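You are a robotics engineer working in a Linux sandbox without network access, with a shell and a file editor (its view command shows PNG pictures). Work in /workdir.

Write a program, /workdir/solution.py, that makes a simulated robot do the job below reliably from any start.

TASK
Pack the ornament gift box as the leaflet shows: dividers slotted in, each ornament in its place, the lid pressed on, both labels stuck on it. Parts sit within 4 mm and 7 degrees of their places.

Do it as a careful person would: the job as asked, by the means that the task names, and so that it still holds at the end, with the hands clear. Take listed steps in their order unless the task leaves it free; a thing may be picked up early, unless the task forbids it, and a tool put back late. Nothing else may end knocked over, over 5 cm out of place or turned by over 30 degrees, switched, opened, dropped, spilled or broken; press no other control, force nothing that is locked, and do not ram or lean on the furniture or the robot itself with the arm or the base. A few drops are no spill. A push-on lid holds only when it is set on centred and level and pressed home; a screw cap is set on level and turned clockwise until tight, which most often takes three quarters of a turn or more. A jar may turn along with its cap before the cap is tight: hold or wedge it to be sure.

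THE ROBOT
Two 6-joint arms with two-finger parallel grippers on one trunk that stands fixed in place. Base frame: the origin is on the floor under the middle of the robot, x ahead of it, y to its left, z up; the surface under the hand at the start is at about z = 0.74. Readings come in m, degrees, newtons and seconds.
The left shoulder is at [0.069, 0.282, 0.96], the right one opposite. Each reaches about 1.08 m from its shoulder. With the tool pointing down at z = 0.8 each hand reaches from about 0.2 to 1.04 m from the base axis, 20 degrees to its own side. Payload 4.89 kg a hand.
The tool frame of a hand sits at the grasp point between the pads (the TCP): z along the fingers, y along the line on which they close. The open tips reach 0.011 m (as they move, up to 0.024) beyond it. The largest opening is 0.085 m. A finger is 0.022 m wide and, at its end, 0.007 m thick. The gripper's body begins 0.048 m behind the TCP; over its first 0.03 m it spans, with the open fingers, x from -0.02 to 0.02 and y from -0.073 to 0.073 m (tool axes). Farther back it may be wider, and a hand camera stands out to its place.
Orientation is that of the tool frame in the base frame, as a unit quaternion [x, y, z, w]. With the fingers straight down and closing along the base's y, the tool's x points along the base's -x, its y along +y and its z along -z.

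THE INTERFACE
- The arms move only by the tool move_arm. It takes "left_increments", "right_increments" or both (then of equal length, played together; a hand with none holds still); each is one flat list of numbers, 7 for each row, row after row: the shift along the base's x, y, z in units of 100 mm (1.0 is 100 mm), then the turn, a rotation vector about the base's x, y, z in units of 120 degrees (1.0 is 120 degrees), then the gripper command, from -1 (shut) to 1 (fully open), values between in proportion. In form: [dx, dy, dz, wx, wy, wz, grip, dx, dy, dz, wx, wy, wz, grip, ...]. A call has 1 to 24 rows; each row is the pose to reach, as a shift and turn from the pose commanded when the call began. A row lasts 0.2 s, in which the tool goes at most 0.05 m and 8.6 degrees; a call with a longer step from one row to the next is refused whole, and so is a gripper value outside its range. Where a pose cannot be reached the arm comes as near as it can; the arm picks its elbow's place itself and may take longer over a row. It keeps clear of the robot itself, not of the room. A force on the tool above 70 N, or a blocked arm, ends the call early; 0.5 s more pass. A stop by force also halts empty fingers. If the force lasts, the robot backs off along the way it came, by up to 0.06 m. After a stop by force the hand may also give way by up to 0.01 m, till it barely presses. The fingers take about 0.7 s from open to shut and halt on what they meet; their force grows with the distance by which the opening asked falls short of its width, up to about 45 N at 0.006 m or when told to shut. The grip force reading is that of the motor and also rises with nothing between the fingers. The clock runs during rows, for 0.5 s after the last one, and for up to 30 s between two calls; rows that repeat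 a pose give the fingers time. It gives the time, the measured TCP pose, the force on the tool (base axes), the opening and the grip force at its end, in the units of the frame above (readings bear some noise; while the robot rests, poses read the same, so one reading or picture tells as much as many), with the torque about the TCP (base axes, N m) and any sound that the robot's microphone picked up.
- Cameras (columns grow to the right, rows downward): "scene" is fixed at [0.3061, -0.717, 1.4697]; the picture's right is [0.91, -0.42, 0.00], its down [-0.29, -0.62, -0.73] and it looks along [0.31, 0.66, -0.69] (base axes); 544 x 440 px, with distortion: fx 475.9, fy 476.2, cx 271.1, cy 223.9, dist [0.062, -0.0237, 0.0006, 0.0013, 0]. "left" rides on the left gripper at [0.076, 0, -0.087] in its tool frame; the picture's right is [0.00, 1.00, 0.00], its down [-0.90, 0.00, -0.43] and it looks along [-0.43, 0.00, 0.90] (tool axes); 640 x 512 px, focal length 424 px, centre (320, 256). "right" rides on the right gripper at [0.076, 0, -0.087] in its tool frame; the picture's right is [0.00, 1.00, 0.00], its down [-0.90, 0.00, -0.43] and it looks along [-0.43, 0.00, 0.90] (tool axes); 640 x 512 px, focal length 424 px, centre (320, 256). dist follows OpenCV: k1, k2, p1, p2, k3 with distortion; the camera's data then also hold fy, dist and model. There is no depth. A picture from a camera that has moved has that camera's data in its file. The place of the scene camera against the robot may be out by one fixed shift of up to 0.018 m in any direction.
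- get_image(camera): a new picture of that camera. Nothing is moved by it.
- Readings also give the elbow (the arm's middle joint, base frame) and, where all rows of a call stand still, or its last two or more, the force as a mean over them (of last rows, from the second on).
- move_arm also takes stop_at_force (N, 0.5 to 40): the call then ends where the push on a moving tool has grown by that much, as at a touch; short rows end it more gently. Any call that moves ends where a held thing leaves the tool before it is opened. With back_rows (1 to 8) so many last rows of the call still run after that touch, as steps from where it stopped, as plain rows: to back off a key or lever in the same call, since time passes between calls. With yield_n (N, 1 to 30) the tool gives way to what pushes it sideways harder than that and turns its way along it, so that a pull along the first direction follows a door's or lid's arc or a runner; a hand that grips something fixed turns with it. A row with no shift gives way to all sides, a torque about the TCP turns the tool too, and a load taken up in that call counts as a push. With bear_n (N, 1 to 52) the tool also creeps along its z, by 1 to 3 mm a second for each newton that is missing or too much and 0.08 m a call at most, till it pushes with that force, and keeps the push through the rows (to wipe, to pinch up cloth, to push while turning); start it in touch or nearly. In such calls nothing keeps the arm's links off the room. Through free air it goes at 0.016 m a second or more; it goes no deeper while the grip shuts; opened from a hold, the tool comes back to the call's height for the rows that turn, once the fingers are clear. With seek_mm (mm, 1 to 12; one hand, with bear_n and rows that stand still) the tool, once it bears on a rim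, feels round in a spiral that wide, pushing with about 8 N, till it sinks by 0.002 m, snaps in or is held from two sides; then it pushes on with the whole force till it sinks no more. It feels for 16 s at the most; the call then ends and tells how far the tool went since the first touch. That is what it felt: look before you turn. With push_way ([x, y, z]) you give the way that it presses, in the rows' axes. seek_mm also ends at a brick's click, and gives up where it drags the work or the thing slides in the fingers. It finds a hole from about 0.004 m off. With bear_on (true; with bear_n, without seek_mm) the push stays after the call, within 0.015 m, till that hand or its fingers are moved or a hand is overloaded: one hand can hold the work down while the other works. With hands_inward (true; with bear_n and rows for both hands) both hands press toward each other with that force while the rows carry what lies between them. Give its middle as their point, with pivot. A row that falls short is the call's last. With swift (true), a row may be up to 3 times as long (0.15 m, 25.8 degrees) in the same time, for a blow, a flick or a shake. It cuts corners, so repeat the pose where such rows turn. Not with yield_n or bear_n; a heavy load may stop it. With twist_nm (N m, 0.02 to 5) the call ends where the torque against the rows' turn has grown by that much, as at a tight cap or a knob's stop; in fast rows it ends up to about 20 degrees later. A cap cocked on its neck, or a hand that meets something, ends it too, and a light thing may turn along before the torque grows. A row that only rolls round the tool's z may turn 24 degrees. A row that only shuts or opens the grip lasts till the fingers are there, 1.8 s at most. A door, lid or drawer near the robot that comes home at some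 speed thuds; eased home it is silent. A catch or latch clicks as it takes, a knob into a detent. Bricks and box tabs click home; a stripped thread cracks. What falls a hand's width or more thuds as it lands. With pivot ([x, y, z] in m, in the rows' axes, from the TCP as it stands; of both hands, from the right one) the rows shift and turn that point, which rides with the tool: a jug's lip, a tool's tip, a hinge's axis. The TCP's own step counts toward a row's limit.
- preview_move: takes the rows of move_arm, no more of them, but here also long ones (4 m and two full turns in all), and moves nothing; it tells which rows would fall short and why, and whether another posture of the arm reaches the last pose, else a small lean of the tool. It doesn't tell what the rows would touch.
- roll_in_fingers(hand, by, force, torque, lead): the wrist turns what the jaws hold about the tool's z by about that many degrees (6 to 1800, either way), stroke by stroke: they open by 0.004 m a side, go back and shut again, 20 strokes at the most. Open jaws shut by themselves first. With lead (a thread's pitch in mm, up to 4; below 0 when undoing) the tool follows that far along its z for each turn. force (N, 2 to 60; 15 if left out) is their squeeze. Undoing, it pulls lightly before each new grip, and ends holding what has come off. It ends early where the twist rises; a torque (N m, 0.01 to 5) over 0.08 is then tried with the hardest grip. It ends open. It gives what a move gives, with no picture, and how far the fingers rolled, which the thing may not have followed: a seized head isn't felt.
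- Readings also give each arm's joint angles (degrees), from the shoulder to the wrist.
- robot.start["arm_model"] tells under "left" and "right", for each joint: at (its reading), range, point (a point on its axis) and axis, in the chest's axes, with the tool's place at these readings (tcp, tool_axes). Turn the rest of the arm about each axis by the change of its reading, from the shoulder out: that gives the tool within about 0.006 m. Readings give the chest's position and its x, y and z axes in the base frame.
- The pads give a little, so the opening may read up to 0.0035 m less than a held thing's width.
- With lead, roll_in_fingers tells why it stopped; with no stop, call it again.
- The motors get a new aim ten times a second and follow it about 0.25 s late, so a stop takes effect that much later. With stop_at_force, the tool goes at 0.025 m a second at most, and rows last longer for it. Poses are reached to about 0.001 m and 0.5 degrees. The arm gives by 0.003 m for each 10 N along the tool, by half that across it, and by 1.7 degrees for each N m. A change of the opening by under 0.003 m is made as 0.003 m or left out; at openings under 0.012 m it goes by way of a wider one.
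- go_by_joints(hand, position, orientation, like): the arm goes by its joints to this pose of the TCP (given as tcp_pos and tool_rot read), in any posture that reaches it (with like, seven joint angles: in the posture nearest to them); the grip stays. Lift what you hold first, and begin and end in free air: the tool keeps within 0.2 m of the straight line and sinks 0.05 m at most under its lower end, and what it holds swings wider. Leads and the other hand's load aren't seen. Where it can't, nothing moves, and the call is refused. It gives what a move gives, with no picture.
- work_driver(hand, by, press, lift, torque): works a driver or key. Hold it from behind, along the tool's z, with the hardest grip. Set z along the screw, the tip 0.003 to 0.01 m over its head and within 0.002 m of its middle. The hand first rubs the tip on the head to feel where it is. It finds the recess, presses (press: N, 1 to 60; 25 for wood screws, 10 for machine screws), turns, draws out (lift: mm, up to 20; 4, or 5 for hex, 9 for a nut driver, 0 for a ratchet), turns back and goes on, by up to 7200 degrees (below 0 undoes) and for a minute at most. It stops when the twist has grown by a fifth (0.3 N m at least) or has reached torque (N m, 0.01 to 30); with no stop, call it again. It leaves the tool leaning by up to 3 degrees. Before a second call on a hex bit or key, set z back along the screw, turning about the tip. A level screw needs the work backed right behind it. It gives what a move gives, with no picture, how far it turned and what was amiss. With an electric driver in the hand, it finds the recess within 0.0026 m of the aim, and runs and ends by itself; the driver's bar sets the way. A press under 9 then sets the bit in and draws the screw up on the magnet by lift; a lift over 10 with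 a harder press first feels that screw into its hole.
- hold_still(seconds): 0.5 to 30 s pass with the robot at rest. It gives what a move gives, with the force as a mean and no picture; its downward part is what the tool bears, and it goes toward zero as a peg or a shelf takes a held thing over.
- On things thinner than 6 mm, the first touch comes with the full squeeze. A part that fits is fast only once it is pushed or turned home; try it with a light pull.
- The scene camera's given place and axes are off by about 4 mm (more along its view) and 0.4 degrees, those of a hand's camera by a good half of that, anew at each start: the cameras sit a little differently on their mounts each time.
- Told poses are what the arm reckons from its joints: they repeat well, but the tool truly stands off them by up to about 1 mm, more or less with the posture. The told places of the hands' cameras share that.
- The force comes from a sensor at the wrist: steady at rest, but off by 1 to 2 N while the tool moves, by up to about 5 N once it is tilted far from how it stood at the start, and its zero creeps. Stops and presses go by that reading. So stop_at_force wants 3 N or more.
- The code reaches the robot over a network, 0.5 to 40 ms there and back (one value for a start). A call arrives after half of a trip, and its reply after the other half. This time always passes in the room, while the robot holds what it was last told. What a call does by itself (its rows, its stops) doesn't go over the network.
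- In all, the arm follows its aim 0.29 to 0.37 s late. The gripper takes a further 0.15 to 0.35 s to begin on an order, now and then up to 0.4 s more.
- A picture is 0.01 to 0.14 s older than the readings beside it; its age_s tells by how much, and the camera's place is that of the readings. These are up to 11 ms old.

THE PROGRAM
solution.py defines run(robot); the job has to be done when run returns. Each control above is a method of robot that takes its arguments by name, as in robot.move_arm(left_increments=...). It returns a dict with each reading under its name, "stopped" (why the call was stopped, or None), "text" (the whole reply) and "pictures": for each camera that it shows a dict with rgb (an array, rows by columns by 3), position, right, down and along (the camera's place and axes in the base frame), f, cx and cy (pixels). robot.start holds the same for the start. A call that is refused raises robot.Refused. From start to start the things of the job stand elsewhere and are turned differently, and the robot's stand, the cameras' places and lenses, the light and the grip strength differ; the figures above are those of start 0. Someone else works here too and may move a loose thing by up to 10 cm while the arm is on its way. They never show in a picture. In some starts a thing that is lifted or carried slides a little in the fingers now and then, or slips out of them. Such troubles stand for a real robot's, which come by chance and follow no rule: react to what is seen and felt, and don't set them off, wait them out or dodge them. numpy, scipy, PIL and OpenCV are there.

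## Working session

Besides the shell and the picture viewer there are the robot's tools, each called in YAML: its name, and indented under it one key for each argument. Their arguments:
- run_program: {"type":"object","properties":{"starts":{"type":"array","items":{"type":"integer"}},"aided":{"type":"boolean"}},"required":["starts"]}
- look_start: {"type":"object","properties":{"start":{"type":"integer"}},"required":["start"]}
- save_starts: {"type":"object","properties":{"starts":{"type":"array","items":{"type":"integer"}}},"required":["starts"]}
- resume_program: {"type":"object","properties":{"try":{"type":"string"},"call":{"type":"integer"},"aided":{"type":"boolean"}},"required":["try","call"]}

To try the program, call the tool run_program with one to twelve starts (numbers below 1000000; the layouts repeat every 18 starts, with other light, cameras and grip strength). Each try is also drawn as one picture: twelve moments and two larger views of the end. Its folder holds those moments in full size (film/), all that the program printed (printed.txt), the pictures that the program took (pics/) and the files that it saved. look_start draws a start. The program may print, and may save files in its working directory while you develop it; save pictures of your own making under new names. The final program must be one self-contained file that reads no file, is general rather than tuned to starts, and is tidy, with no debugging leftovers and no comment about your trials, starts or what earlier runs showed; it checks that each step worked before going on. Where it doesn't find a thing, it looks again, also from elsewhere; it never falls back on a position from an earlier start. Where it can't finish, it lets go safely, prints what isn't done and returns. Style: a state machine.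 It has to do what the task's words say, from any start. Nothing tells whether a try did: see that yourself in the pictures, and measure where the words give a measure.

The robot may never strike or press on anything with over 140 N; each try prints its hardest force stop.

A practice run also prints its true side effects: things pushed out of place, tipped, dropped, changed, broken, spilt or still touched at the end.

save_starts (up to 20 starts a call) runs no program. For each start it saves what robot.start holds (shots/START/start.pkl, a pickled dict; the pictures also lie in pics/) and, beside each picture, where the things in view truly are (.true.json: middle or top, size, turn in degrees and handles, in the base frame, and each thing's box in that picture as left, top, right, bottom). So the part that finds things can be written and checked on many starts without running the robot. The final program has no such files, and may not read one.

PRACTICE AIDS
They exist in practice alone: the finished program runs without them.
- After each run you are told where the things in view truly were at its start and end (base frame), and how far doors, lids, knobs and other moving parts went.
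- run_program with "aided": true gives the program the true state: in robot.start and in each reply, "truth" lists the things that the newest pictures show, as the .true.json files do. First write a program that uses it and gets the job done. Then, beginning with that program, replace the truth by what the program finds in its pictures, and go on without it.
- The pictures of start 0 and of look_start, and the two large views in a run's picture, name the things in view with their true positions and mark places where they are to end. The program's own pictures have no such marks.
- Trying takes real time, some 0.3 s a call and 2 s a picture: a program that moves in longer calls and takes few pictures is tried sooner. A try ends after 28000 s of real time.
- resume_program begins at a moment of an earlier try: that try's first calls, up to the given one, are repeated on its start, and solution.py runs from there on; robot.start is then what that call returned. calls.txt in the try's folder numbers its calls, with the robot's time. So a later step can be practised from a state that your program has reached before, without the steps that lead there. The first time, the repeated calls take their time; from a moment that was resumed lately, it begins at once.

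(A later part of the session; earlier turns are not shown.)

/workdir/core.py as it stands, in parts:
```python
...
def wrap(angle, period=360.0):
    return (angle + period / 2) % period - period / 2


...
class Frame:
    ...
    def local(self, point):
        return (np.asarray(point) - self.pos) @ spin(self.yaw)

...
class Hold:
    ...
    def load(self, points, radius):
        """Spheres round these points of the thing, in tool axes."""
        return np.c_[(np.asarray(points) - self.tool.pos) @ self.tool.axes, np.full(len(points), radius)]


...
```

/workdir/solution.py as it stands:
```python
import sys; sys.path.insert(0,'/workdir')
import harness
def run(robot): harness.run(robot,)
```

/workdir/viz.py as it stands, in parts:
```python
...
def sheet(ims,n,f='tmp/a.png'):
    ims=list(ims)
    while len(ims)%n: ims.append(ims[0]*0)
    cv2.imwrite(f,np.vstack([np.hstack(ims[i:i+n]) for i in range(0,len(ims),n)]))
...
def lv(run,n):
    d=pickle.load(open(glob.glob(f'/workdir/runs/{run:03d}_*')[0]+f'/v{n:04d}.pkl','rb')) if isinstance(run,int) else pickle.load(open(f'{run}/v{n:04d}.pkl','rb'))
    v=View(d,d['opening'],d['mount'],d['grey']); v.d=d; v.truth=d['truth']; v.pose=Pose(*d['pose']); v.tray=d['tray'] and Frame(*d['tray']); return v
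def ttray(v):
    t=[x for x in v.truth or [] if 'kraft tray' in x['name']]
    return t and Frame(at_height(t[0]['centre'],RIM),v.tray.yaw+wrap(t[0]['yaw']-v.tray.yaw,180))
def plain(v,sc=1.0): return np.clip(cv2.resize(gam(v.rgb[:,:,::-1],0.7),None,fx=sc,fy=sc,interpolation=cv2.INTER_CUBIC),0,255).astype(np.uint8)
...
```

```bash
cd /workdir && cat src/55_ornament.py
```

```text
@dataclass
class Push:
    """A push across a cell, in millimetres: with the back of the shut fingers, or with one pad of the open hand."""
    start: float            # y of the pushing face
    end: float
    height: float = 3.0     # of the finger tip over the tray's floor
    opening: float = 0.0
    lean: float = 0.0


@dataclass
class Way:
    """How one kind of ornament is handled, in millimetres. The cells leave no room for the fingers
    round its place, so it is set down beside it and pushed, or let go from a little higher."""
    width: float            # between the pads
    squeeze: float          # the opening asked for
    release: float
    depth: float            # of the finger tips beyond its middle
    along: tuple            # places along it where it can be gripped
    down_y: float           # where it is set down
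    drop: float = 0.0
    push: Push = None


WAYS = {
    "cone": Way(29.6, 26.6, 32, 5, (-4,), 32, push=Push(49.5, 39.3)),
    "yarn": Way(31, 23, 37, 4, (0,), 33.5, push=Push(52, 40.8)),
    "gold": Way(35, 32, 37, 2, (0,), 60.7, drop=25.5),
    "red": Way(35, 32, 37, 2, (0,), 60.7, drop=25.5),
    "cinnamon": Way(28, 24, 31, 5, (0, 15, -15, 28, -28), 49.5, push=Push(32, 50)),
    "sprig": Way(25, 22, 31.5, 1, (0, -12, 12), 29.6, drop=7.5, push=Push(45, 34.7, 21, 65, 12)),
}
CAP_TILT = 50.0


class Ornament(Step):
    """Puts one ornament of a kind in its place: x, y (mm) and yaw in the tray."""
    vital = False

    def __init__(self, bench, name, kind, x, y, yaw):
        super().__init__(bench, name)
        self.kind, self.shape, self.way = kind, SHAPES[kind], WAYS[kind]
        self.place_in_tray = (x * MM, y * MM, self.shape.rest, yaw)
        self.thing = self.cap = self.view = None
        self.lying = None       # where it is thought to lie in its cell
        self.pushed_to = None

    # ---- finding it

    def measure(self, views, frame, any_way=False, **plays):
        """Its frame near a rough one; None if nothing fits there."""
        turns = {"cone": np.arange(0, 360, 45), "sprig": (0, 180)}.get(self.kind, (0,)) if any_way else (0,)
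        share, frame = max((fit_ornament(views, self.kind, frame.moved((0, 0, t)), **plays) for t in turns),
                           key=lambda fit: fit[0])
        if self.kind == "sprig":
            berries, by_berries = match_berries(views, frame)
            if berries > 0.45:
                across = by_berries.local(frame.pos)[1]
                frame = Frame(by_berries.place((0, across * (abs(across) > 0.003), 0)), by_berries.yaw)
        return frame if share > 0.5 else None

    def find(self):
        bench = self.bench
        likely = [t for t in bench.things if t.kind == self.kind
                  or (SHAPES[t.kind].colour == self.shape.colour and t.blur > 0.3)]
        if not likely:
            return State.SEARCH
        wanted = min(likely, key=lambda t: (t.kind != self.kind) + length(t.frame.pos - bench.tray.pos))
        bench.things.remove(wanted)
        self.view = bench.look_at(wanted.frame.pos)
        bench.note(self.view)
        near = [t for t in bench.things if t.kind == self.kind and length(t.frame.pos - wanted.frame.pos) < 0.04]
        if not near:
            return State.FIND
        self.thing = min(near, key=lambda t: t.blur + length(t.frame.pos - wanted.frame.pos))
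        start = self.view.on_level(self.view.project(self.thing.frame.pos), TABLE + 0.002 + self.shape.rest)
        frame = self.measure([self.view], Frame(start, self.thing.frame.yaw), True, z_play=0.3)
        if frame is None:
            bench.things.remove(self.thing)
            return State.FIND
        self.thing.frame = frame
        self.cap = self.look_for_cap() if self.kind in BAUBLES else None
        return State.PICK

    def look_for_cap(self):
        centre, arm = self.thing.frame.pos, self.bench.arm
        cap = find_cap([self.view], self.kind, centre)
        for yaw in arm.outward(centre) + np.array([0, 80, 155, -155, -80]):
            pose = next(self.bench.viewpoints(arm, centre, 0.17, 63, yaw + span(15, 15)), None) if cap is None else None
            if pose and self.can_go(arm, pose):
                self.bench.travel(arm, pose, rest=2)
                view = arm.look()
                cap = find_cap([view], self.kind, (self.measure([self.view, view], self.thing.frame, z_play=10) or self.thing.frame).pos)
        return cap

    # ---- choosing a grip

    def holding(self, twist, lean=(0.0, 0.0, 0.0), along=0.0, depth=None):
        depth = self.way.depth if depth is None else depth
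        return Hold(Pose(np.array([along * MM, 0.0, 0.0]), twist, lean).backed(tip_reach(self.way.width * MM) - depth * MM))

    def upright_grips(self, arm, frame, cap):
        """Picks after which the hand can put it straight down in the tray, each with its hold."""
        if cap is not None:
            first = np.cross(cap, (1.0, 0.01, 0.0) if cap[2] > 0.99 else UP)
            for angle, twist in itertools.product(range(0, 360, 15), (0, 180)):
                across = turn(cap * angle) @ first / length(first)
                hold = self.holding(twist)
                axes = np.column_stack([np.cross(across, cap), across, cap]) @ turn([0.0, -CAP_TILT, 0.0])
                pick = pose_from(frame.pos + axes @ hold.tool.pos, axes @ hold.tool.axes, 0.0)
                if length(pick.lean) < 58 and abs(across[2]) < 0.3:
                    yield arm.unwound(pick), hold
        else:
            for along, twist in itertools.product(self.way.along, (0, 180)):
                hold = self.holding(twist, along=along)
                for yaw in range(0, 360, 15) if self.kind in BALLS else (0,):
                    yield hold.pose(arm, frame.moved((0, 0, yaw))), hold

    def openings(self):
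        return 2 * self.shape.half[1] + np.array([0.016, 0.008])

    def set_down(self, turned=0.0):
        x, y, z, yaw = self.place_in_tray
        return self.bench.in_tray((x, np.sign(y) * self.way.down_y * MM, z + self.way.drop * MM, yaw + turned))

    def plan_direct(self, frame, cap):
        bench = self.bench
        clutter = bench.clutter(self.thing, max(TABLE, frame.pos[2] - self.shape.rest))
        for arm in bench.nearer_first(frame.pos):
            room, moves, ends = bench.room(arm), [], {}
            blocks = np.vstack([room, clutter])
            for (pick, hold), turned in itertools.product(self.upright_grips(arm, frame, cap),
                                                          (0, 180) if self.kind == "cinnamon" else (0,)):
                put = hold.pose(arm, self.set_down(turned))
                key = tuple(np.r_[put.pos, put.yaw].round(4))
                if key not in ends:
                    around = [put.shifted(y * heading(put.yaw + 90)) for y in (-0.035, 0.035)]
                    ends[key] = bench.is_free(arm, around + [put.at_height(CRUISE)], 0.03, room)
                for opening in self.openings() if ends[key] else ():
                    gap = self.grasp_gap(arm, pick, opening, self.way.width * MM, blocks)
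                    if gap >= 0:
                        turns = abs(pick.yaw - arm.outward(pick.pos)) + abs(put.yaw - arm.outward(put.pos))
                        cost = 0.00002 * turns + 0.3 * abs(hold.tool.pos[0]) - opening - min(gap, 0.006)
                        moves.append((cost, len(moves), Move(arm, pick, opening, hold, turn=turned), put))
                        break
            for _, _, move, put in sorted(moves)[:6]:
                if self.can_go(arm, move.pick.backed(0.05), put.at_height(CRUISE)):
                    return move
        return None

    def any_grips(self):
        """All holds in which it can be moved, the plainest first."""
        leans = [size * heading(way) for size in (12, 22, 32, 40, 48) for way in range(0, 360, 30)]
        twists = range(0, 360, 30) if self.kind in BALLS else (0, 180)
        for skew, depth in ((0, 4), (0, 0), (25, 3), (-25, 3), (0, -3), (45, 2), (-45, 2)):
            for lean, along, twist in itertools.product([np.zeros(3)] + leans, self.way.along, twists):
                if not (skew and self.kind in BALLS):
                    yield self.holding(twist + skew, lean, along, depth), self.holding(twist, lean @ spin(skew), along, depth), skew

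    def plan_aside(self):
        """A move to a free place on the table, from where it can be taken straight to the tray."""
        bench, frame = self.bench, self.thing.frame
        clutter = bench.clutter(self.thing, max(TABLE, frame.pos[2] - self.shape.rest))
        spots = bench.free_spots()
        spots = spots[:3] + spots[3::max(1, len(spots) // 8)]
        arms = [(arm, np.vstack([bench.room(arm), clutter])) for arm in bench.nearer_first(frame.pos)]
        for (taking, hold, skew), (arm, blocks) in itertools.product(self.any_grips(), arms):
            pick = taking.pose(arm, frame)
            if arm.joints(pick) is None:
                continue
            wider = 0.03 * np.tan(np.radians(abs(skew))) * 1.2
            opening = next((o for o in self.openings() + wider if self.grasp_gap(arm, pick, o, self.way.width * MM, blocks) >= 0), None)
            if opening is None or not self.can_go(arm, pick.backed(0.05)):
                continue
            holds = [self.holding(0, (pitch, 0.0, 0.0)) for pitch in (0, 18, -45)] if self.kind in BALLS else [hold]
            for held, spot, yaw in itertools.product(holds, spots, span(135, 45)):
                aside = Frame(spot + self.shape.rest * UP, arm.outward(spot) + yaw - held.tool.yaw)
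                put = held.pose(arm, aside)
                cap = None if self.cap is None else put.axes @ pick.axes.T @ self.cap
                if cap is not None and cap[2] < 0.35:
                    continue
                if (self.grasp_gap(arm, put, self.way.release * MM + 0.004, self.way.width * MM,
                                   np.vstack([bench.room(arm), bench.clutter(self.thing)])) >= 0
                        and self.can_go(arm, pick.backed(0.05), put.backed(0.05)) and self.plan_direct(aside, cap)):
                    return Move(arm, pick, opening, held, aside)
        return None

    # ---- moving it

    def pick(self):
        planned = self.thing.frame
        self.move = move = self.plan_direct(planned, self.cap) or self.plan_aside()
        if move is None:
            raise Trouble("no arm can take it")
        view = self.hover()
        frame = self.measure([self.view, view], planned, z_play=3)
        again = frame and self.measure([view], frame, z_play=0.01)
        if again is None or length(again.pos - frame.pos) > 0.003 or length(flat(frame.pos - planned.pos)) > 0.005:
            self.bench.note(view)
            return State.FIND
        frame = Frame(frame.pos, planned.yaw) if self.kind in BALLS else frame
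        move.pick = Hold.of(planned, move.pick).pose(move.arm, frame)
        reach = self.shape.half[0] - self.shape.half[1]
        self.take(self.way.squeeze * MM, (0.018, 0.04), np.linspace((-reach, 0, 0), (reach, 0, 0), 5), 0.02)
        self.bench.things.remove(self.thing)
        return State.SET_ASIDE if move.aside else State.PLACE

    def set_aside(self):
        bench, move, arm = self.bench, self.move, self.move.arm
        put = move.hold.pose(arm, move.aside)
        bench.travel(arm, put.raised(0.035))
        if not arm.holds:
            raise Trouble("it has slipped out of the fingers")
        arm.touch(put, 4)
        arm.grip(self.way.release * MM + 0.004)
        arm.go(put.backed(0.05), step=0.012, rest=0)
        bench.things.append(Thing(self.kind, move.aside))
        return State.FIND

    def place(self):
        move, arm = self.move, self.move.arm
        if move.aside:
            return State.SET_ASIDE
        view = self.show_tray(move.hold.pose(arm, self.set_down(move.turn)).at_height(CRUISE - 0.02))
        expected = move.hold.frame(arm.actual)
        share, frame = fit_ornament([view], self.kind, expected, yaw_play=0.3, z_play=0.01)
        slide = expected.local(frame.pos)[0]
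        if (share > 0.55) if self.kind in BAUBLES else (share > 0.85 and abs(slide) > 0.0025):
            move.hold = Hold.of(Frame(expected.place((slide, 0, 0)), expected.yaw), arm.actual)
        put = move.hold.pose(arm, self.set_down(move.turn))
        arm.go(put.at_height(RIM + 0.045), rest=0)
        return self.lower(put)

    def lower(self, put):
        """Sets it down in its cell and draws the hand out."""
        arm = self.move.arm
        if arm.touch(put, 4) and arm.pose.pos[2] > put.pos[2] + 0.005:
            raise Trouble("it met something on the way down")
        arm.grip(self.way.release * MM)
        arm.go(put.at_height(RIM + 0.04), step=0.008, rest=0)
        self.lying, self.pushed_to = self.set_down().moved((0, 0, 0, -self.way.drop)), None
        return State.CHECK

    # ---- bringing it to its exact place

    def error(self):
        """How far it lies from its place: along the cell and outward (mm), and turned (degrees)."""
        goal = self.bench.in_tray(self.place_in_tray)
        along, across, _ = (self.lying.pos - goal.pos) @ spin(self.bench.tray.yaw) / MM
        turned = 0.0 if self.kind in BALLS else wrap(self.lying.yaw - goal.yaw)
        return along, across * np.sign(self.place_in_tray[1]), turned

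    def check(self):
        bench = self.bench
        if self.lying is None:
            return State.FIND
        view = bench.look_at(self.lying.pos + 0.3 * flat(bench.tray.pos - self.lying.pos), 0.25, self.move.arm)
        before = bench.tray
        if not bench.track_tray(view):
            bench.refind_tray(bench.arm)
            self.lying = Frame(bench.tray.place(before.local(self.lying.pos)), self.lying.yaw + bench.tray.yaw - before.yaw)
            return State.CHECK
        bench.note(view)
        frame = self.measure([view], self.lying, z_play=0.01)
        if frame is None or length(frame.pos - self.lying.pos) > 0.02:
            self.lying = None
            return State.FIND
        self.lying = frame
        bench.things = [t for t in bench.things if SHAPES[t.kind].colour != self.shape.colour
                        or (np.abs(frame.local(t.frame.pos)) > self.shape.half)[:2].any()]
        along, across, turned = self.error()
        if self.way.push and (self.is_short() or self.is_off_line()):
            return State.CORRECT
        bench.packed.append((self.kind, self.place_in_tray))
        self.judge(np.hypot(along, across), turned)
        return State.DONE

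    def is_short(self):
        push = self.way.push
        return self.error()[1] * np.sign(push.start - push.end) > 1.8

    def is_off_line(self):
        """Whether a push would not do, and there is still room for the fingers round it."""
        along, across, turned = self.error()
        near_set_down = abs(across + abs(self.place_in_tray[1]) / MM - self.way.down_y) < 3
        return near_set_down and (abs(along) > 2.2 or abs(turned) > 6)

    def correct(self):
        return self.shift() if self.is_off_line() else self.push()

    def shift(self):
        """Takes it again where it lies and sets it down in line with its place."""
        move, arm = self.move, self.move.arm
        along, _, turned = self.error()
        move.hold = self.holding(round(move.hold.tool.yaw / 180) * 180, along=min(self.way.along, key=abs))
        put = move.hold.pose(arm, self.set_down(move.turn))
        pick = replace(put, yaw=put.yaw + turned).shifted(along * MM * heading(self.bench.tray.yaw))
        self.bench.travel(arm, pick.at_height(RIM + 0.04), opening=self.way.release * MM, rest=3)
        if arm.touch(pick, 5) and arm.pose.pos[2] > pick.pos[2] + 0.004:
            raise Trouble("the fingers met something beside it")
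        arm.squeeze(self.way.squeeze * MM)
        arm.go(pick.raised(0.003), put.raised(0.003), step=0.002)
        return self.lower(put)

    def push(self):
        """Pushes it across its cell; a further push goes as much farther as is still missing."""
        arm, push = self.move.arm, self.way.push
        x, y, _, yaw = self.place_in_tray
        direction, across = np.sign(push.end - push.start), self.error()[1]
        end = push.end if self.pushed_to is None else self.pushed_to - across
        start = push.start if push.opening else end + across - 3 * direction
        outward = np.sign(y) * heading(self.bench.tray.yaw + 90)

        def pose(face):
            at = self.bench.in_tray((x + self.way.along[0] * MM * np.cos(np.radians(yaw)),
                                     np.sign(y) * face * MM, push.height * MM, 0))
            down = self.move.hold.tool.yaw + self.set_down(self.move.turn).yaw
            hand = arm.unwound(tips_at(at.pos, down, push.lean * direction * outward, push.opening * MM))
            sideways = hand.axes[:, 1] * np.sign(hand.axes[:, 1] @ outward) * direction
            return hand.shifted(sideways * MM * (push.opening / 2 if push.opening else -13))

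        self.bench.travel(arm, pose(start).backed(0.045), opening=push.opening * MM, rest=4)
        if arm.touch(pose(start), 5) and arm.pose.pos[2] > pose(start).pos[2] + 0.004:
            raise Trouble("the fingers met something beside it")
        arm.go(pose(end), step=0.001)
        arm.go(pose(end - direction), pose(end - direction).backed(0.05), step=0.012, rest=0)
        self.lying, self.pushed_to = self.lying.moved((*(-across * outward[:2]), 0)), end
        return State.CHECK
```

```bash
cd /workdir && cat src/60_lid.py
```

```text
LID_ON = RIM + 0.0025       # height of its top when it is home
BOW_MIDDLE = 0.008          # over the lid's top


def fit_bow(view, point):
    return fit_ornament([view], "bow", Frame(point, 0.0), z_play=0.01)


class Lid(Step):
    """Takes the lid by its bow and presses it onto the tray."""

    def __init__(self, bench):
        super().__init__(bench, "the lid")
        self.snapped = False
        self.attempts = 0

    def measure(self):
        """Looks closely at each red thing that may be the bow until the lid shows under one."""
        bench = self.bench
        places = [bench.lid.pos] if bench.lid else []
        bench.lid = None
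        for _ in range(8):
            likely = [t for t in bench.things if t.kind == "bow" or (SHAPES[t.kind].colour == "red" and t.blur > 0.35)]
            if not places and not likely:
                return False
            wanted = None if places else min(likely, key=lambda t: t.frame.pos[1] - (t.kind == "bow"))
            view = bench.look_at(places.pop() if places else wanted.frame.pos, 0.3, slant=10)
            bench.things = [t for t in bench.things if t is not wanted]
            bench.note(view)
            for bow in [t for t in bench.things if t.kind == "bow" and t.blur < 0.4]:
                start = view.on_level(view.project(bow.frame.pos), LID_TOP + BOW_MIDDLE)
                share, frame = fit_lid(view, fit_bow(view, start)[1].pos, LID_TOP)
                if share > 0.35:
                    bench.lid = frame
                    bench.things = [t for t in bench.things if length(flat(t.frame.pos - frame.pos)) > 0.05]
                    return True
                bow.blur = 0.41 + length(flat(view.pos - bow.frame.pos))
        return False

    def find(self):
        return State.PICK if self.measure() else State.SEARCH

    def goal(self, turned, height=0.0):
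        return Frame(at_height(self.bench.tray.pos, LID_ON + height), self.bench.tray.yaw + turned)

    def plan(self):
        bench = self.bench
        clutter = bench.clutter(but=bench.lid)
        for lean in [np.zeros(3)] + [size * heading(way) for size in (10, 20, 30) for way in (0, 180, 90, 270)]:
            for arm in bench.nearer_first(bench.lid.pos):
                room, moves = bench.room(arm), []
                for twist, turned in itertools.product((90, 270, 0, 180), (0, 180)):
                    hold = Hold(tips_at((0, 0, 0.0025 + 0.0003 * length(lean)), twist, lean, 0.036))
                    pick, put = hold.pose(arm, bench.lid), hold.pose(arm, self.goal(turned))
                    if (self.grasp_gap(arm, pick, 0.06, 0.036, np.vstack([room, clutter])) >= 0
                            and bench.is_free(arm, [put, put.raised(0.07)], 0.036, room)):
                        cost = abs(pick.yaw - put.yaw) + 0.5 * abs(put.yaw - arm.outward(put.pos)) + 200 * (twist % 180 == 0)
                        moves.append((cost, len(moves), Move(arm, pick, 0.06, hold, turn=turned), put))
                for _, _, move, put in sorted(moves):
                    if self.can_go(arm, move.pick.backed(0.05), put.raised(0.07)):
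                        return move
        raise Trouble("no arm can take it")

    def pick(self):
        bench = self.bench
        self.move = move = self.plan()
        view = self.hover()
        share, bow = fit_bow(view, bench.lid.pos + BOW_MIDDLE * UP)
        if share < 0.5 or length(flat(bow.pos - bench.lid.pos)) > 0.004:
            bench.lid = None
            bench.note(view)
            return State.FIND
        share, frame = fit_outline([view], LID, home_in([view], LID, bench.lid, 0.003, 1.5)[1])
        move.pick = move.hold.pose(move.arm, frame if share > 0.25 else bench.lid)
        self.take(0.031, (0.032, 0.046), corners(span(0.1, 0.05), span(0.07, 0.035), (-0.015,)), 0.022)
        bench.lid = None
        return State.PLACE

    def see_in_hand(self, view):
        """Measures how it sits in the fingers: its place by the bow, its turn by its outline."""
        move = self.move
        frame = move.hold.frame(move.arm.actual)
        share, bow = fit_bow(view, frame.pos + BOW_MIDDLE * UP)
        if share > 0.7:
            frame = Frame(at_height(bow.pos, frame.pos[2]), frame.yaw)
        share, lined = fit_outline([view], LID, home_in([view], LID, frame, 0.001, 2.0)[1])
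        move.hold = Hold.of(Frame(frame.pos, lined.yaw if share > 0.25 else frame.yaw), move.arm.actual)

    def hook_corner(self, level):
        """Dips one corner over the tray's, draws it up against the walls and levels off."""
        arm, tray = self.move.arm, self.bench.tray
        corner = (-1) ** self.attempts * np.array([1.0, 1.0, 0.0])
        outward, dip = spin(tray.yaw) @ corner, spin(tray.yaw) @ (corner * (0.9, 1.2, 0.0))
        tipped = replace(level, lean=np.subtract(level.lean, 1.5 * dip)).raised(0.006)
        arm.go(tipped.shifted(0.004 * outward + 0.008 * UP), step=0.003)
        if arm.touch(tipped.shifted(0.004 * outward), 4):
            raise Trouble("it caught on the tray's rim")
        arm.go(tipped.shifted(-0.0015 * outward), step=0.0005)
        if arm.touch(level.shifted(-0.0015 * outward), 5):
            raise Trouble("it caught on the tray's rim")

    def place(self):
        move, arm = self.move, self.move.arm

        def pose(height):
            return move.hold.pose(arm, self.goal(move.turn, height))

        self.see_in_hand(self.show_tray(pose(0.07)))
        arm.go(pose(0.036), step=0.015, rest=2)
        view = arm.look()
        self.bench.track_tray(view)
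        self.see_in_hand(view)
        self.attempts += 1
        if self.attempts > 1:
            self.hook_corner(pose(0.026))
        else:
            arm.go(pose(0.036), step=0.003)
        if arm.touch(arm.pose.at_height(pose(0.004).pos[2]), 4) and arm.pose.pos[2] > pose(0.007).pos[2]:
            raise Trouble("it caught on the tray's rim")
        weight = arm.force[2]
        for depth in np.arange(-0.002, 0.03, 0.0015):
            arm.follow(arm.pose.at_height(pose(-depth).pos[2]), step=0.002)
            self.snapped = "snap" in str(arm.reading.get("heard"))
            if self.snapped or arm.force[2] - weight > 52:
                break
        arm.follow(replace(arm.pose, pos=at_height(arm.pose.pos, max(arm.actual.pos[2], pose(0.0).pos[2]))), step=0.003)
        arm.grip(0.06)
        arm.go(arm.pose.backed(0.05), step=0.015, rest=0)
        return State.CHECK

    def check(self):
        bench = self.bench
        view = bench.look_at(bench.tray.pos, 0.3, slant=10)
        if not bench.track_tray(view):
            bench.refind_tray(bench.arm)
            return State.CHECK
        share, bow = fit_bow(view, self.goal(0.0, BOW_MIDDLE).pos)
        if share < 0.4 or length(flat(bow.pos - bench.tray.pos)) > 0.008:
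            bench.note(view)
            return State.FIND
        if not self.snapped:
            raise Trouble("it did not snap home")
        bench.lid = self.goal(0.0)
        return State.DONE


class Label(Step):
    """Peels a label off the dispenser and sticks it on the lid, while the other hand holds the box."""
    vital = False
    PLACES = ((-0.0683, -0.0522), (0.068, -0.0523))     # on the lid
    ROWS = (0.032, -0.032)                              # on the dispenser
    WIDTHS = (0.030, 0.025)
    STRIP = 0.0167          # a label bends at each third of its length

    def __init__(self, bench, name, index):
        super().__init__(bench, name)
        self.index = index
        self.outline = Outline([Edge(a, b, REDDER) for a, b, _ in sides(0.025, self.WIDTHS[index] / 2, 0.0)], 0.003)
        self.carried = False

    def is_on_dispenser(self, view):
        spots = corners(span(0.008, 0.002) - 0.012, self.ROWS[self.index] + span(0.008, 0.002), (0.0,))
        bare = view.colours["lime"] | view.colours["olive"]
        return view.lookup(bare, view.project(self.bench.dispenser.place(spots))).mean() < 0.5

    def keep_facing(self, frame):
        """The dispenser's new frame, the same way round as before."""
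        return Frame(frame.pos, frame.yaw + 180 * (abs(wrap(frame.yaw - self.bench.dispenser.yaw)) > 90))

    def find(self):
        bench = self.bench
        view = bench.look_at(bench.dispenser.pos, 0.24, slant=10)
        score, frame = find_dispenser([view])
        if score < 0.35:
            return State.SEARCH
        bench.dispenser = self.keep_facing(fit_outline([view], DISPENSER, frame)[1])
        if not self.is_on_dispenser(view):
            raise Trouble("it is neither on the dispenser nor in its place")
        return State.PICK

    def search(self):
        super().search()
        score, frame = find_dispenser(self.bench.views)
        if score > 0.15:
            self.bench.dispenser = self.keep_facing(frame)
        return State.FIND

    def goal(self, index, turned):
        lid = Frame(at_height(self.bench.tray.pos, LID_ON), self.bench.tray.yaw + turned)
        return Frame(lid.place((*self.PLACES[index], 0.0)), lid.yaw)

    def over_lid(self, arm, goal, side, height, lean=0.0):
        return arm.unwound(tips_at(goal.place((-self.STRIP / 2, 0, height)), goal.yaw + side, lean * heading(goal.yaw)))

    def laying(self, arm, index, turned, side):
        goal = self.goal(index, turned)
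        return [self.over_lid(arm, goal, side, *step) for step in ((0.06, 25), (0.015, 25), (0.0, 0))]

    def holding(self, arm, poses):
        """The pose in which the other hand holds the lid down, as far as can be from this one."""
        bench, other = self.bench, arm.partner
        blocks = np.vstack([bench.room(other, pose) for pose in poses] + [block(bench.lid, (0, 0, 0), (0, 0, 0), 0.026)])
        choices = []
        for x, y, way, yaw in itertools.product((-0.09, 0.0, 0.09), (-0.062, 0.062), range(0, 360, 45), (-90, 90, 180)):
            pose = other.unwound(tips_at(at_height(bench.tray.place((x, y, 0)), LID_ON), way + yaw, 32 * heading(way)))
            gap = min(clearance(blocks, other.spheres(p, 0.0)) for p in (pose, pose.raised(0.04)))
            choices.append((-gap, len(choices), pose))
        return next((pose for gap, _, pose in sorted(choices) if gap < -0.012), None)

    def moves(self, index, turned):
        """The ways in which a label can be taken and laid."""
        bench, dispenser = self.bench, self.bench.dispenser
        for lean, arm, side in itertools.product((45, 38, 30), bench.nearer_first(dispenser.pos), (90, -90)):
            pick = arm.unwound(tips_at(dispenser.place((-0.0328, self.ROWS[index], 0.0005)), dispenser.yaw + side,
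                                       lean * heading(dispenser.yaw)))
            poses = self.laying(arm, index, turned, side)
            if (bench.is_free(arm, [pick, pick.backed(0.03), pick.raised(0.05)] + poses, 0.046, bench.room(arm))
                    and self.holding(arm, poses) and self.can_go(arm, pick.backed(0.03), poses[0])):
                yield Move(arm, pick, 0.046 * np.cos(np.radians(lean)), Hold(Pose(np.zeros(3), side)), turn=turned)

    def plan(self):
        bench = self.bench
        for turned in (0, 180) if bench.label_turn is None else (bench.label_turn,):
            if self.index == 1 or any(self.moves(1, turned)):
                for move in self.moves(self.index, turned):
                    bench.make_way(move.arm)
                    way = bench.route(move.arm, move.pick.backed(0.03), bench.room(move.arm))
                    if way and move.arm.reaches(*way, move.pick):
                        return move
        raise Trouble("no arm can take it")

    def pick(self):
        bench = self.bench
        self.move = move = self.plan()
        arm, bench.label_turn = move.arm, move.turn
        bench.travel(arm, move.pick.backed(0.03), opening=move.opening, rest=2)
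        view = arm.look()
        share, frame = fit_outline([view], DISPENSER, bench.dispenser)
        if share < 0.3 or length(frame.pos - bench.dispenser.pos) > 0.002:
            return State.FIND
        if arm.touch(move.pick, 5):
            raise Trouble("the fingers met something on the way to it")
        arm.grip(0.0)
        arm.go(move.pick.raised(0.05), step=0.005)
        if self.is_on_dispenser(arm.look()):
            raise Trouble("it did not come off the dispenser")
        self.carried = True
        return State.PLACE

    def place(self):
        bench, move, arm = self.bench, self.move, self.move.arm
        other, side = arm.partner, move.hold.tool.yaw
        poses = self.laying(arm, self.index, move.turn, side)
        bench.travel(arm, poses[0], rest=2)
        if not bench.track_tray(arm.look()):
            bench.refind_tray(arm)
            bench.travel(arm, self.laying(arm, self.index, move.turn, side)[0], rest=2)
        holding = self.holding(arm, self.laying(arm, self.index, move.turn, side))
        if holding is None:
            raise Trouble("the other hand cannot hold the box")
        bench.travel(other, holding.raised(0.02), arm.pose, opening=0.0, rest=3)
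        if not other.touch(holding.raised(-0.01), 5):
            raise Trouble("the other hand did not meet the lid")
        other.bear_down(12)
        bench.arm = arm
        bench.track_tray(arm.look())
        goal = self.goal(self.index, move.turn)
        arm.go(self.over_lid(arm, goal, side, 0.04, 25), rest=0)
        arm.go(self.over_lid(arm, goal, side, 0.015, 25), self.over_lid(arm, goal, side, 0.004), step=0.003)
        arm.touch(self.over_lid(arm, goal, side, -0.008), 8, step=0.002)
        self.carried = False
        arm.follow(self.over_lid(arm, goal, side, 0.002), step=0.003)
        for opening in (0.008, 0.014, 0.02, 0.028, 0.036, 0.046):
            arm.grip(opening)
        arm.go(arm.pose.raised(0.02), step=0.003)
        for opening in (0.027, 0.0):
            pressing = arm.unwound(tips_at(goal.pos, goal.yaw + side, opening=opening))
            arm.go(pressing.raised(0.012), opening=opening, rest=4)
            arm.touch(pressing.raised(-0.008), 10, step=0.002)
            arm.go(pressing.raised(0.012), step=0.003, rest=0)
        arm.go(arm.pose.at_height(CRUISE))
        other.go(holding.raised(0.03), step=0.004)
        return State.CHECK

    def check(self):
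        bench = self.bench
        if bench.label_turn is None:
            return State.FIND
        goal = self.goal(self.index, bench.label_turn)
        for slant in (0, 25, 45):
            view = bench.look_at((goal.pos + at_height(bench.tray.pos, LID_ON)) / 2, 0.25, slant=slant)
            bench.track_tray(view)
            goal = self.goal(self.index, bench.label_turn)
            share, frame = home_in([view], self.outline, goal, 0.015, 12.0)
            if share > 0.55:
                self.judge(length(frame.pos - goal.pos) / MM, wrap(frame.yaw - goal.yaw))
                self.seen = (share, goal.local(frame.pos) / MM, wrap(frame.yaw - goal.yaw))
                return State.DONE
        return State.FIND

    def recover(self):
        for arm in (self.bench.arm, self.bench.arm.partner):
            if arm.pose.pos[2] < CRUISE - 0.03:
                arm.follow(arm.pose.raised(0.03), step=0.006)
        return State.PLACE if self.carried else State.CHECK
```

```bash
cd /workdir && cat viz.py off.py lg.py tr.py sm.py mv.py ed.py; ls runs/053_start9 | head -50; cat runs/053_start9/log.txt | head -40
```

```text
from core import *
from geo import lp,gam
def overlay(v,O,f,measure=None,sc=1.5):
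    measure=measure or measure_edges
    m=measure(v,O,f); e=misfit(v,O,f,m)
    im=np.clip(cv2.resize(gam(v.rgb[:,:,::-1],0.7)*(0.6+0.4*v.clear[...,None]),None,fx=sc,fy=sc,interpolation=cv2.INTER_CUBIC),0,255).astype(np.uint8)
    px,_,_,seen=O.in_view(v,f.pos,f.yaw)
    for p in px[seen]: cv2.circle(im,tuple(((p+.5)*sc-.5).round().astype(int)),1,(255,0,0),-1)
    for p,x in zip(m[1],e): cv2.circle(im,tuple(((p+.5)*sc-.5).round().astype(int)),1,(0,255,0) if abs(x)<.8 else (0,0,255),-1)
    return im
def sheet(ims,n,f='tmp/a.png'):
    ims=list(ims)
    while len(ims)%n: ims.append(ims[0]*0)
    cv2.imwrite(f,np.vstack([np.hstack(ims[i:i+n]) for i in range(0,len(ims),n)]))
import pickle,glob
np.set_printoptions(precision=3,suppress=True,linewidth=200)
def lv(run,n):
    d=pickle.load(open(glob.glob(f'/workdir/runs/{run:03d}_*')[0]+f'/v{n:04d}.pkl','rb')) if isinstance(run,int) else pickle.load(open(f'{run}/v{n:04d}.pkl','rb'))
    v=View(d,d['opening'],d['mount'],d['grey']); v.d=d; v.truth=d['truth']; v.pose=Pose(*d['pose']); v.tray=d['tray'] and Frame(*d['tray']); return v
def ttray(v):
    t=[x for x in v.truth or [] if 'kraft tray' in x['name']]
    return t and Frame(at_height(t[0]['centre'],RIM),v.tray.yaw+wrap(t[0]['yaw']-v.tray.yaw,180))
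def plain(v,sc=1.0): return np.clip(cv2.resize(gam(v.rgb[:,:,::-1],0.7),None,fx=sc,fy=sc,interpolation=cv2.INTER_CUBIC),0,255).astype(np.uint8)
def dots(im,v,pts,col=(0,255,0),sc=1.0,r=1):
    for p in v.project(np.atleast_2d(pts)): cv2.circle(im,tuple(((p+.5)*sc-.5).round().astype(int)),r,col,-1)
    return im
from viz import *
import tools_m
KIND={'red bauble':'red','gold bauble':'gold','red yarn ball':'yarn','gilded pine cone':'cone','berry sprig':'sprig','cinnamon bundle':'cinnamon'}
class Fake:
    def __init__(s,st=0): s.start=tools_m.load(st)
def bench(run,i):
    b=Bench(Fake()); d=pickle.load(open(f'{run}/state{i:02d}.pkl','rb')); d.pop('n')
    for n,(m,g,ask,p) in d.pop('arms').items(): a=b.arms[n]; a.mount,a.grey,a.asked=m,g,.085; a.pose=a.park
    b.arm=b.arms[d.pop('arm')]; b.racked=[r for r in RACK if r in d['racked']]; d.pop('racked'); b.__dict__.update(d)
    return b
def worst(blocks,sph):
    if sph is None: return None
    local = (sph[:, :3] - blocks[:, None, :3]) @ blocks[:, 3:12].reshape(-1, 3, 3)
    beyond = np.abs(local) - blocks[:, None, 12:15]
    d = np.linalg.norm(np.maximum(beyond, 0), axis=-1) + np.minimum(beyond.max(-1), 0)- blocks[:, 15:] - sph[:, 3]
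    i,j=np.unravel_index(d.argmin(),d.shape); return round(d.min()*1000,1),'blk',blocks[i][[0,1,2,12,13,14,15]],'sph',j,sph[j]
# compact log: lg.py run [from step] [to step]
import sys,glob,re,os
for d in sorted(glob.glob('/workdir/runs/%03d_*'%int(sys.argv[1].split(':')[0]))):
    if ':' in sys.argv[1] and not d.endswith('start'+sys.argv[1].split(':')[1]): continue
    a,b=(int(sys.argv[2]) if len(sys.argv)>2 else 0),(int(sys.argv[3]) if len(sys.argv)>3 else 99)
    print('=====',d.split('/')[-1]); out=''; i=0
    for l in open(d+('/log.txt' if os.path.exists(d+'/log.txt') else '/printed.txt')):
        l=l.rstrip()
        if l.startswith('#'): i=int(l[1:].split()[0])
        if not a<=i<=b: continue
        if l.startswith('#'): out+='\n'+re.sub(r' t=\d+','',l.replace('the ','').replace('first ','1').replace('second ','2'))+':'; continue
        if re.match(r'\s+(find>pick|recover>check|search>find|set_aside>find|find>check)',l): continue
        l=re.sub(r' cpu \d\b','',l); l=re.sub(r'\s+',' ',l); l=re.sub(r' trayerr \[([^]]*)\]',lambda m:' TRAY[%s]'%m[1] if max(abs(float(x)) for x in m[1].split())>1.5 else '',l)
        l=re.sub(r'stopped in row \d+ \(\w+ hand\): the ','',l).replace('; the commanded pose is now the','').replace('on the tool passed its limit at ','').replace('(the readings','').replace('held thing left the tool','LEFT')
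        l=re.sub(r'^the [\w ]+: ',' **',l); l=re.sub(r'lid Frame.*?\)\)','',l).replace('[ ','[').replace('lean 0 ','').replace('pick>place','pk').replace('check>done','ok').replace('. ',' ')
        if re.fullmatch(r' ?place>check @\d+',l): continue
        out+=l+';'
    print(out)
# tr.py run:start kind [a b] : truth of a kind in the tray frame over the views
from off import *
import sys,os
np.set_printoptions(precision=1)
r,s=sys.argv[1].split(':'); R='runs/%03d_start%s'%(int(r),s); a,b=(map(int,sys.argv[3:5]) if len(sys.argv)>3 else (0,9999)); last=None
for f in sorted(os.listdir(R)):
    if not f.startswith('v0') and not f.startswith('v1') or not a<=int(f[1:5])<=b: continue
    d=pickle.load(open(R+'/'+f,'rb')); t=[x for x in d['truth'] or [] if 'kraft tray' in x['name']]
    if not t or not d['tray']: continue
    T=Frame(at_height(t[0]['centre'],FLOOR),d['tray'][1]+wrap(t[0]['yaw']-d['tray'][1],180))
    o=' '.join('%s y%.0f t%s'%(T.local(x['centre'])*1000,wrap(x['yaw']-T.yaw),x['tilt']) for x in d['truth'] if sys.argv[2] in x['name'])
    if o!=last: print(f[1:5],d['tag'][1],o)
    last=o
import re,glob,sys
for d in sorted(glob.glob('/workdir/runs/%03d_*'%int(sys.argv[1].split(':')[0])),key=lambda d:int(d.split('start')[1])):
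    if ':' in sys.argv[1] and not d.endswith('start'+sys.argv[1].split(':')[1]): continue
    out=[]
    for blk in open(d+'/log.txt').read().split('\n#'):
        i=blk.lstrip('#').split()[0]; o=[]
        done=[l for l in blk.splitlines() if 'check>done' in l]
        if done:
            m=re.search(r'TRUE \[([^]]*)\] tilt (\d+)',done[0]) or re.search(r'seen \S+ \[([^]]*)\] (\S+)',done[0]) or re.search(r'err \[([^]]*)\]()',done[0].replace('trayerr',''))
            if m: o.append(','.join('%.0f'%float(x) for x in m[1].split()[:2])+(' y%.0f'%float(m[1].split()[2]) if abs(float(m[1].split()[2]))>2.5 else '')+(' t'+m[2] if i in('8','9','10','11') and m[2] and abs(int(m[2])-50)>3 or i in('12','13','14','15') and m[2] not in('0','') else ''))
        else: o.append('FAIL')
        for k,c in (('A','set_aside>'),('C','correct>'),('S','search>'),('F','>find')):
            n=blk.count(c)-(blk.count('set_aside>find')+blk.count('search>find') if k=='F' else 0)
            if n>(k=='C'): o.append(k+str(n))
        tr=[re.sub(r'^the [\w ]+: ','',l)[:42] for l in blk.splitlines() if l.startswith('the ')]
        o+=['<%s>'%t+('x%d'%tr.count(t) if tr.count(t)>1 else '') for t in dict.fromkeys(tr)]
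        if 'left the tool' in blk: o.append('LEFT%d'%blk.count('left the tool'))
        if 'passed its limit' in blk or 'blocked' in blk: o.append('HIT')
        if 'Traceback' in blk: o.append('CRASH')
        if o: out.append(i+':'+' '.join(o))
    print(d.split('/')[-1],' | '.join(out))
import re,sys,glob
r,s=sys.argv[1].split(':'); a,b=map(int,sys.argv[2:4])
for l in open(glob.glob('/workdir/runs/%03d_start%s'%(int(r),s))[0]+'/moves.txt'):
    m=re.match(r'(\d+) ',l)
    if m and a<=int(m[1])<=b: print(re.sub(r'\s+',' ',re.sub(r'T \[.*?\] ','',l) if len(sys.argv)<5 else l).replace('stop None','').replace('stopped in row','!').replace('hand): the','')[:140])
def sub(f,a,b,n=1):
    f='/workdir/src/'+f if '/' not in f and f[0].isdigit() else f
    s=open(f).read(); assert s.count(a)>=1,(f,a[:60]); open(f,'w').write(s.replace(a,b,n))
def cut(f,a,b,new):
    f='/workdir/src/'+f if '/' not in f and f[0].isdigit() else f
    s=open(f).read(); i=s.index(a); j=s.index(b,i) if b else len(s); open(f,'w').write(s[:i]+new+s[j:])
calls.txt
film
film.png
log.txt
moves.txt
pics
printed.txt
solution.py
state01.pkl
state02.pkl
state03.pkl
v0004.pkl
v0007.pkl
v0009.pkl
v0012.pkl
v0014.pkl
v0016.pkl
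v0019.pkl
v0021.pkl
v0024.pkl
v0026.pkl
v0029.pkl
v0031.pkl
v0034.pkl
v0036.pkl
v0038.pkl
v0040.pkl
v0042.pkl
v0053.pkl
v0055.pkl
v0057.pkl
v0059.pkl
v0061.pkl
v0063.pkl
v0075.pkl
v0077.pkl
v0079.pkl
v0081.pkl
v0083.pkl
v0085.pkl
v0097.pkl
v0099.pkl
v0101.pkl
v0103.pkl
#0 looking over the table  @0 t=0
   find>check @17 cpu 19
   check>done @38 cpu 18 [ 2.2 -1.6 -3.2  0.   0.2  0. ] [-0.6 -0.7  0.7 -0.3  0.2  0.1] lid Frame(pos=array([ 0.8, -0.4,  0.8]), yaw=np.float64(84.99289584795676)) trayerr [-0.   0.6 -0.3]
#1 the long divider  @38 t=97
   find>pick @40 cpu 0
   pick>place @48 cpu 0 right lean 0 yaw 72 open 18 w 2.7 
   place>done @59 cpu 0 trayerr [-0.   0.6 -0.3]
#2 the first short divider  @59 t=133
   find>pick @61 cpu 0
   pick>place @69 cpu 0 right lean 0 yaw 73 open 18 w 2.7 
      heard 71 thud
   place>done @81 cpu 0 trayerr [-0.   0.6 -0.3]
#3 the second short divider  @81 t=171
   find>pick @83 cpu 0
   pick>place @91 cpu 0 right lean 0 yaw 72 open 18 w 2.7 
   place>done @103 cpu 0 trayerr [-0.   0.6 -0.3]
The box is packed.
calls 104 pics 33 t 213.6
```

```bash
cd /workdir && cat runs/053_start9/solution.py; cat > t_fall.py <<'EOF'
from viz import *
import os
def cases():
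    for s in range(9,15):
        R=f'runs/053_start{s}'; G={}
        for f in sorted(os.listdir(R)):
            if f[0]=='v' and f.endswith('pkl'):
                d=pickle.load(open(R+'/'+f,'rb'))
                if d['tag'] and d['tag'][1]=='place': G.setdefault(d['tag'][0],[]).append(int(f[1:5]))
        for k,ns in G.items(): yield R,k,ns
if __name__=='__main__':
    for R,k,ns in cases():
        v=lv(R,ns[-1]); T=ttray(v)
        print(R[-2:],k[4:15],ns,[ (x['name'][:14],(T.local(x['centre'])*1000+[0,0,44]).round().tolist() if T else x['centre'],round(wrap(x['yaw']-(T.yaw if T else 0))),x['tilt']) for x in v.truth if 'divider' in x['name'] and 'rack' not in x['name'] and x['centre'][2]!=0.764])
    print([x for x in v.truth if 'divider' in x['name']])
EOF
python3 t_fall.py
```

```text
import sys; sys.path.insert(0,'/workdir')
import harness, core
from core import *
def place(self):
    b,arm=self.bench,self.move.arm; rng=np.random.default_rng(int(abs(b.tray.pos[0])*1e6)+len(b.racked))
    goal=self.move.hold.pose(arm,b.in_tray(self.place_in_tray).moved((0,0,self.move.turn))).at_height(CRUISE-.02)
    a=arm.pose.at_height(CRUISE); p=a.toward(goal,rng.uniform(.1,1))
    b.travel(arm,p,rest=0); arm.grip(.03); arm.grip(.03)
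    b.look_round(at_height(p.pos,TABLE+.015)); b.racked.remove(self.slot)
    return State.DONE
def run(robot):
    old=Divider.place; Divider.place=place
    try: harness.run(robot,last=3)
    finally: Divider.place=old
t9 long divide [53, 55, 57, 59] [('long divider', [24.0, -10.0, 44.0], -169, 13)]
t9 first short [75, 77, 79, 81] [('long divider', [23.0, -10.0, 44.0], -169, 13), ('short divider', [130.0, -42.0, 18.0], -99, 1)]
t9 second shor [97, 99, 101, 103] [('long divider', [22.0, 8.0, 28.0], -169, 91), ('short divider', [130.0, -42.0, 18.0], -99, 1), ('short divider', [-38.0, -0.0, 18.0], -86, 102)]
10 long divide [54, 56, 58, 60] [('long divider', [-107.0, -218.0, 1.0], 147, 90)]
10 first short [76, 78, 80, 82] [('long divider', [-107.0, -218.0, 1.0], 147, 90), ('short divider', [-127.0, -256.0, 32.0], 122, 0)]
10 second shor [97, 99, 101, 103] [('long divider', [-107.0, -218.0, 1.0], 147, 90), ('short divider', [-127.0, -256.0, 32.0], 121, 0), ('short divider', [-63.0, -53.0, 35.0], 98, 93)]
11 long divide [54, 56, 58, 60] [('long divider', [-154.0, -9.0, 18.0], 74, 0)]
11 first short [76, 78, 80, 82] [('long divider', [-145.0, -12.0, 1.0], 82, 90), ('short divider', [-213.0, -33.0, 10.0], 112, 66)]
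11 second shor [98, 100, 102, 104] [('long divider', [-145.0, -12.0, 1.0], 82, 90), ('short divider', [-187.0, -13.0, 4.0], 131, 91), ('short divider', [-210.0, -27.0, 11.0], 106, 105)]
12 long divide [54, 56, 58, 60] [('long divider', [-8.0, -116.0, 38.0], -76, 93)]
12 first short [76, 78, 80, 82] [('long divider', [-8.0, -116.0, 38.0], -76, 93), ('short divider', [36.0, -57.0, 36.0], -107, 96)]
12 second shor [98, 100, 102, 104] [('long divider', [-8.0, -116.0, 38.0], -76, 93), ('short divider', [36.0, -57.0, 36.0], -107, 96), ('short divider', [-26.0, -63.0, 69.0], -102, 12)]
13 long divide [54, 56, 58, 60] [('long divider', [27.0, -76.0, 45.0], 179, 15)]
13 first short [75, 77, 79, 81] [('long divider', [30.0, -44.0, 33.0], 147, 74), ('short divider', [27.0, -10.0, 28.0], 90, 94)]
13 second shor [96, 98, 100, 102] [('long divider', [30.0, -44.0, 33.0], 147, 76), ('short divider', [26.0, -9.0, 27.0], 91, 94), ('short divider', [-18.0, -33.0, 32.0], 116, 90)]
14 long divide [54, 56, 58, 60] [('long divider', [-27.0, -127.0, 18.0], 169, 0)]
14 first short [75, 77, 79, 81] [('long divider', [-27.0, -127.0, 18.0], 169, 1), ('short divider', [28.0, -79.0, 50.0], 87, 6)]
14 second shor [98, 100, 102, 104] [('long divider', [-27.0, -127.0, 18.0], 169, 0), ('short divider', [28.0, -79.0, 50.0], 88, 6), ('short divider', [-59.0, -186.0, 11.0], -157, 84)]
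[{'name': 'long divider', 'centre': [0.735, -0.043, 0.758], 'size': [0.216, 0.003, 0.036], 'yaw': -81.0, 'tilt': 0, 'foot_top_z': [0.74, 0.776]}, {'name': 'short divider', 'centre': [0.671, -0.008, 0.79], 'size': [0.156, 0.003, 0.036], 'yaw': -162.0, 'tilt': 6, 'foot_top_z': [0.766, 0.814]}, {'name': 'short divider', 'centre': [0.801, -0.053, 0.751], 'size': [0.156, 0.003, 0.036], 'yaw': -47.0, 'tilt': 84, 'foot_top_z': [0.74, 0.761]}]
```

```bash
cd /workdir && python3 -c "
from t_fall import *
C=list(cases())
ims=[]
for i in (0,3,4,9,12,16):
    R,k,ns=C[i]; ims+=[plain(lv(R,n),0.62) for n in ns[:3]]
sheet(ims,3)
"
```

```text
(no output)
```

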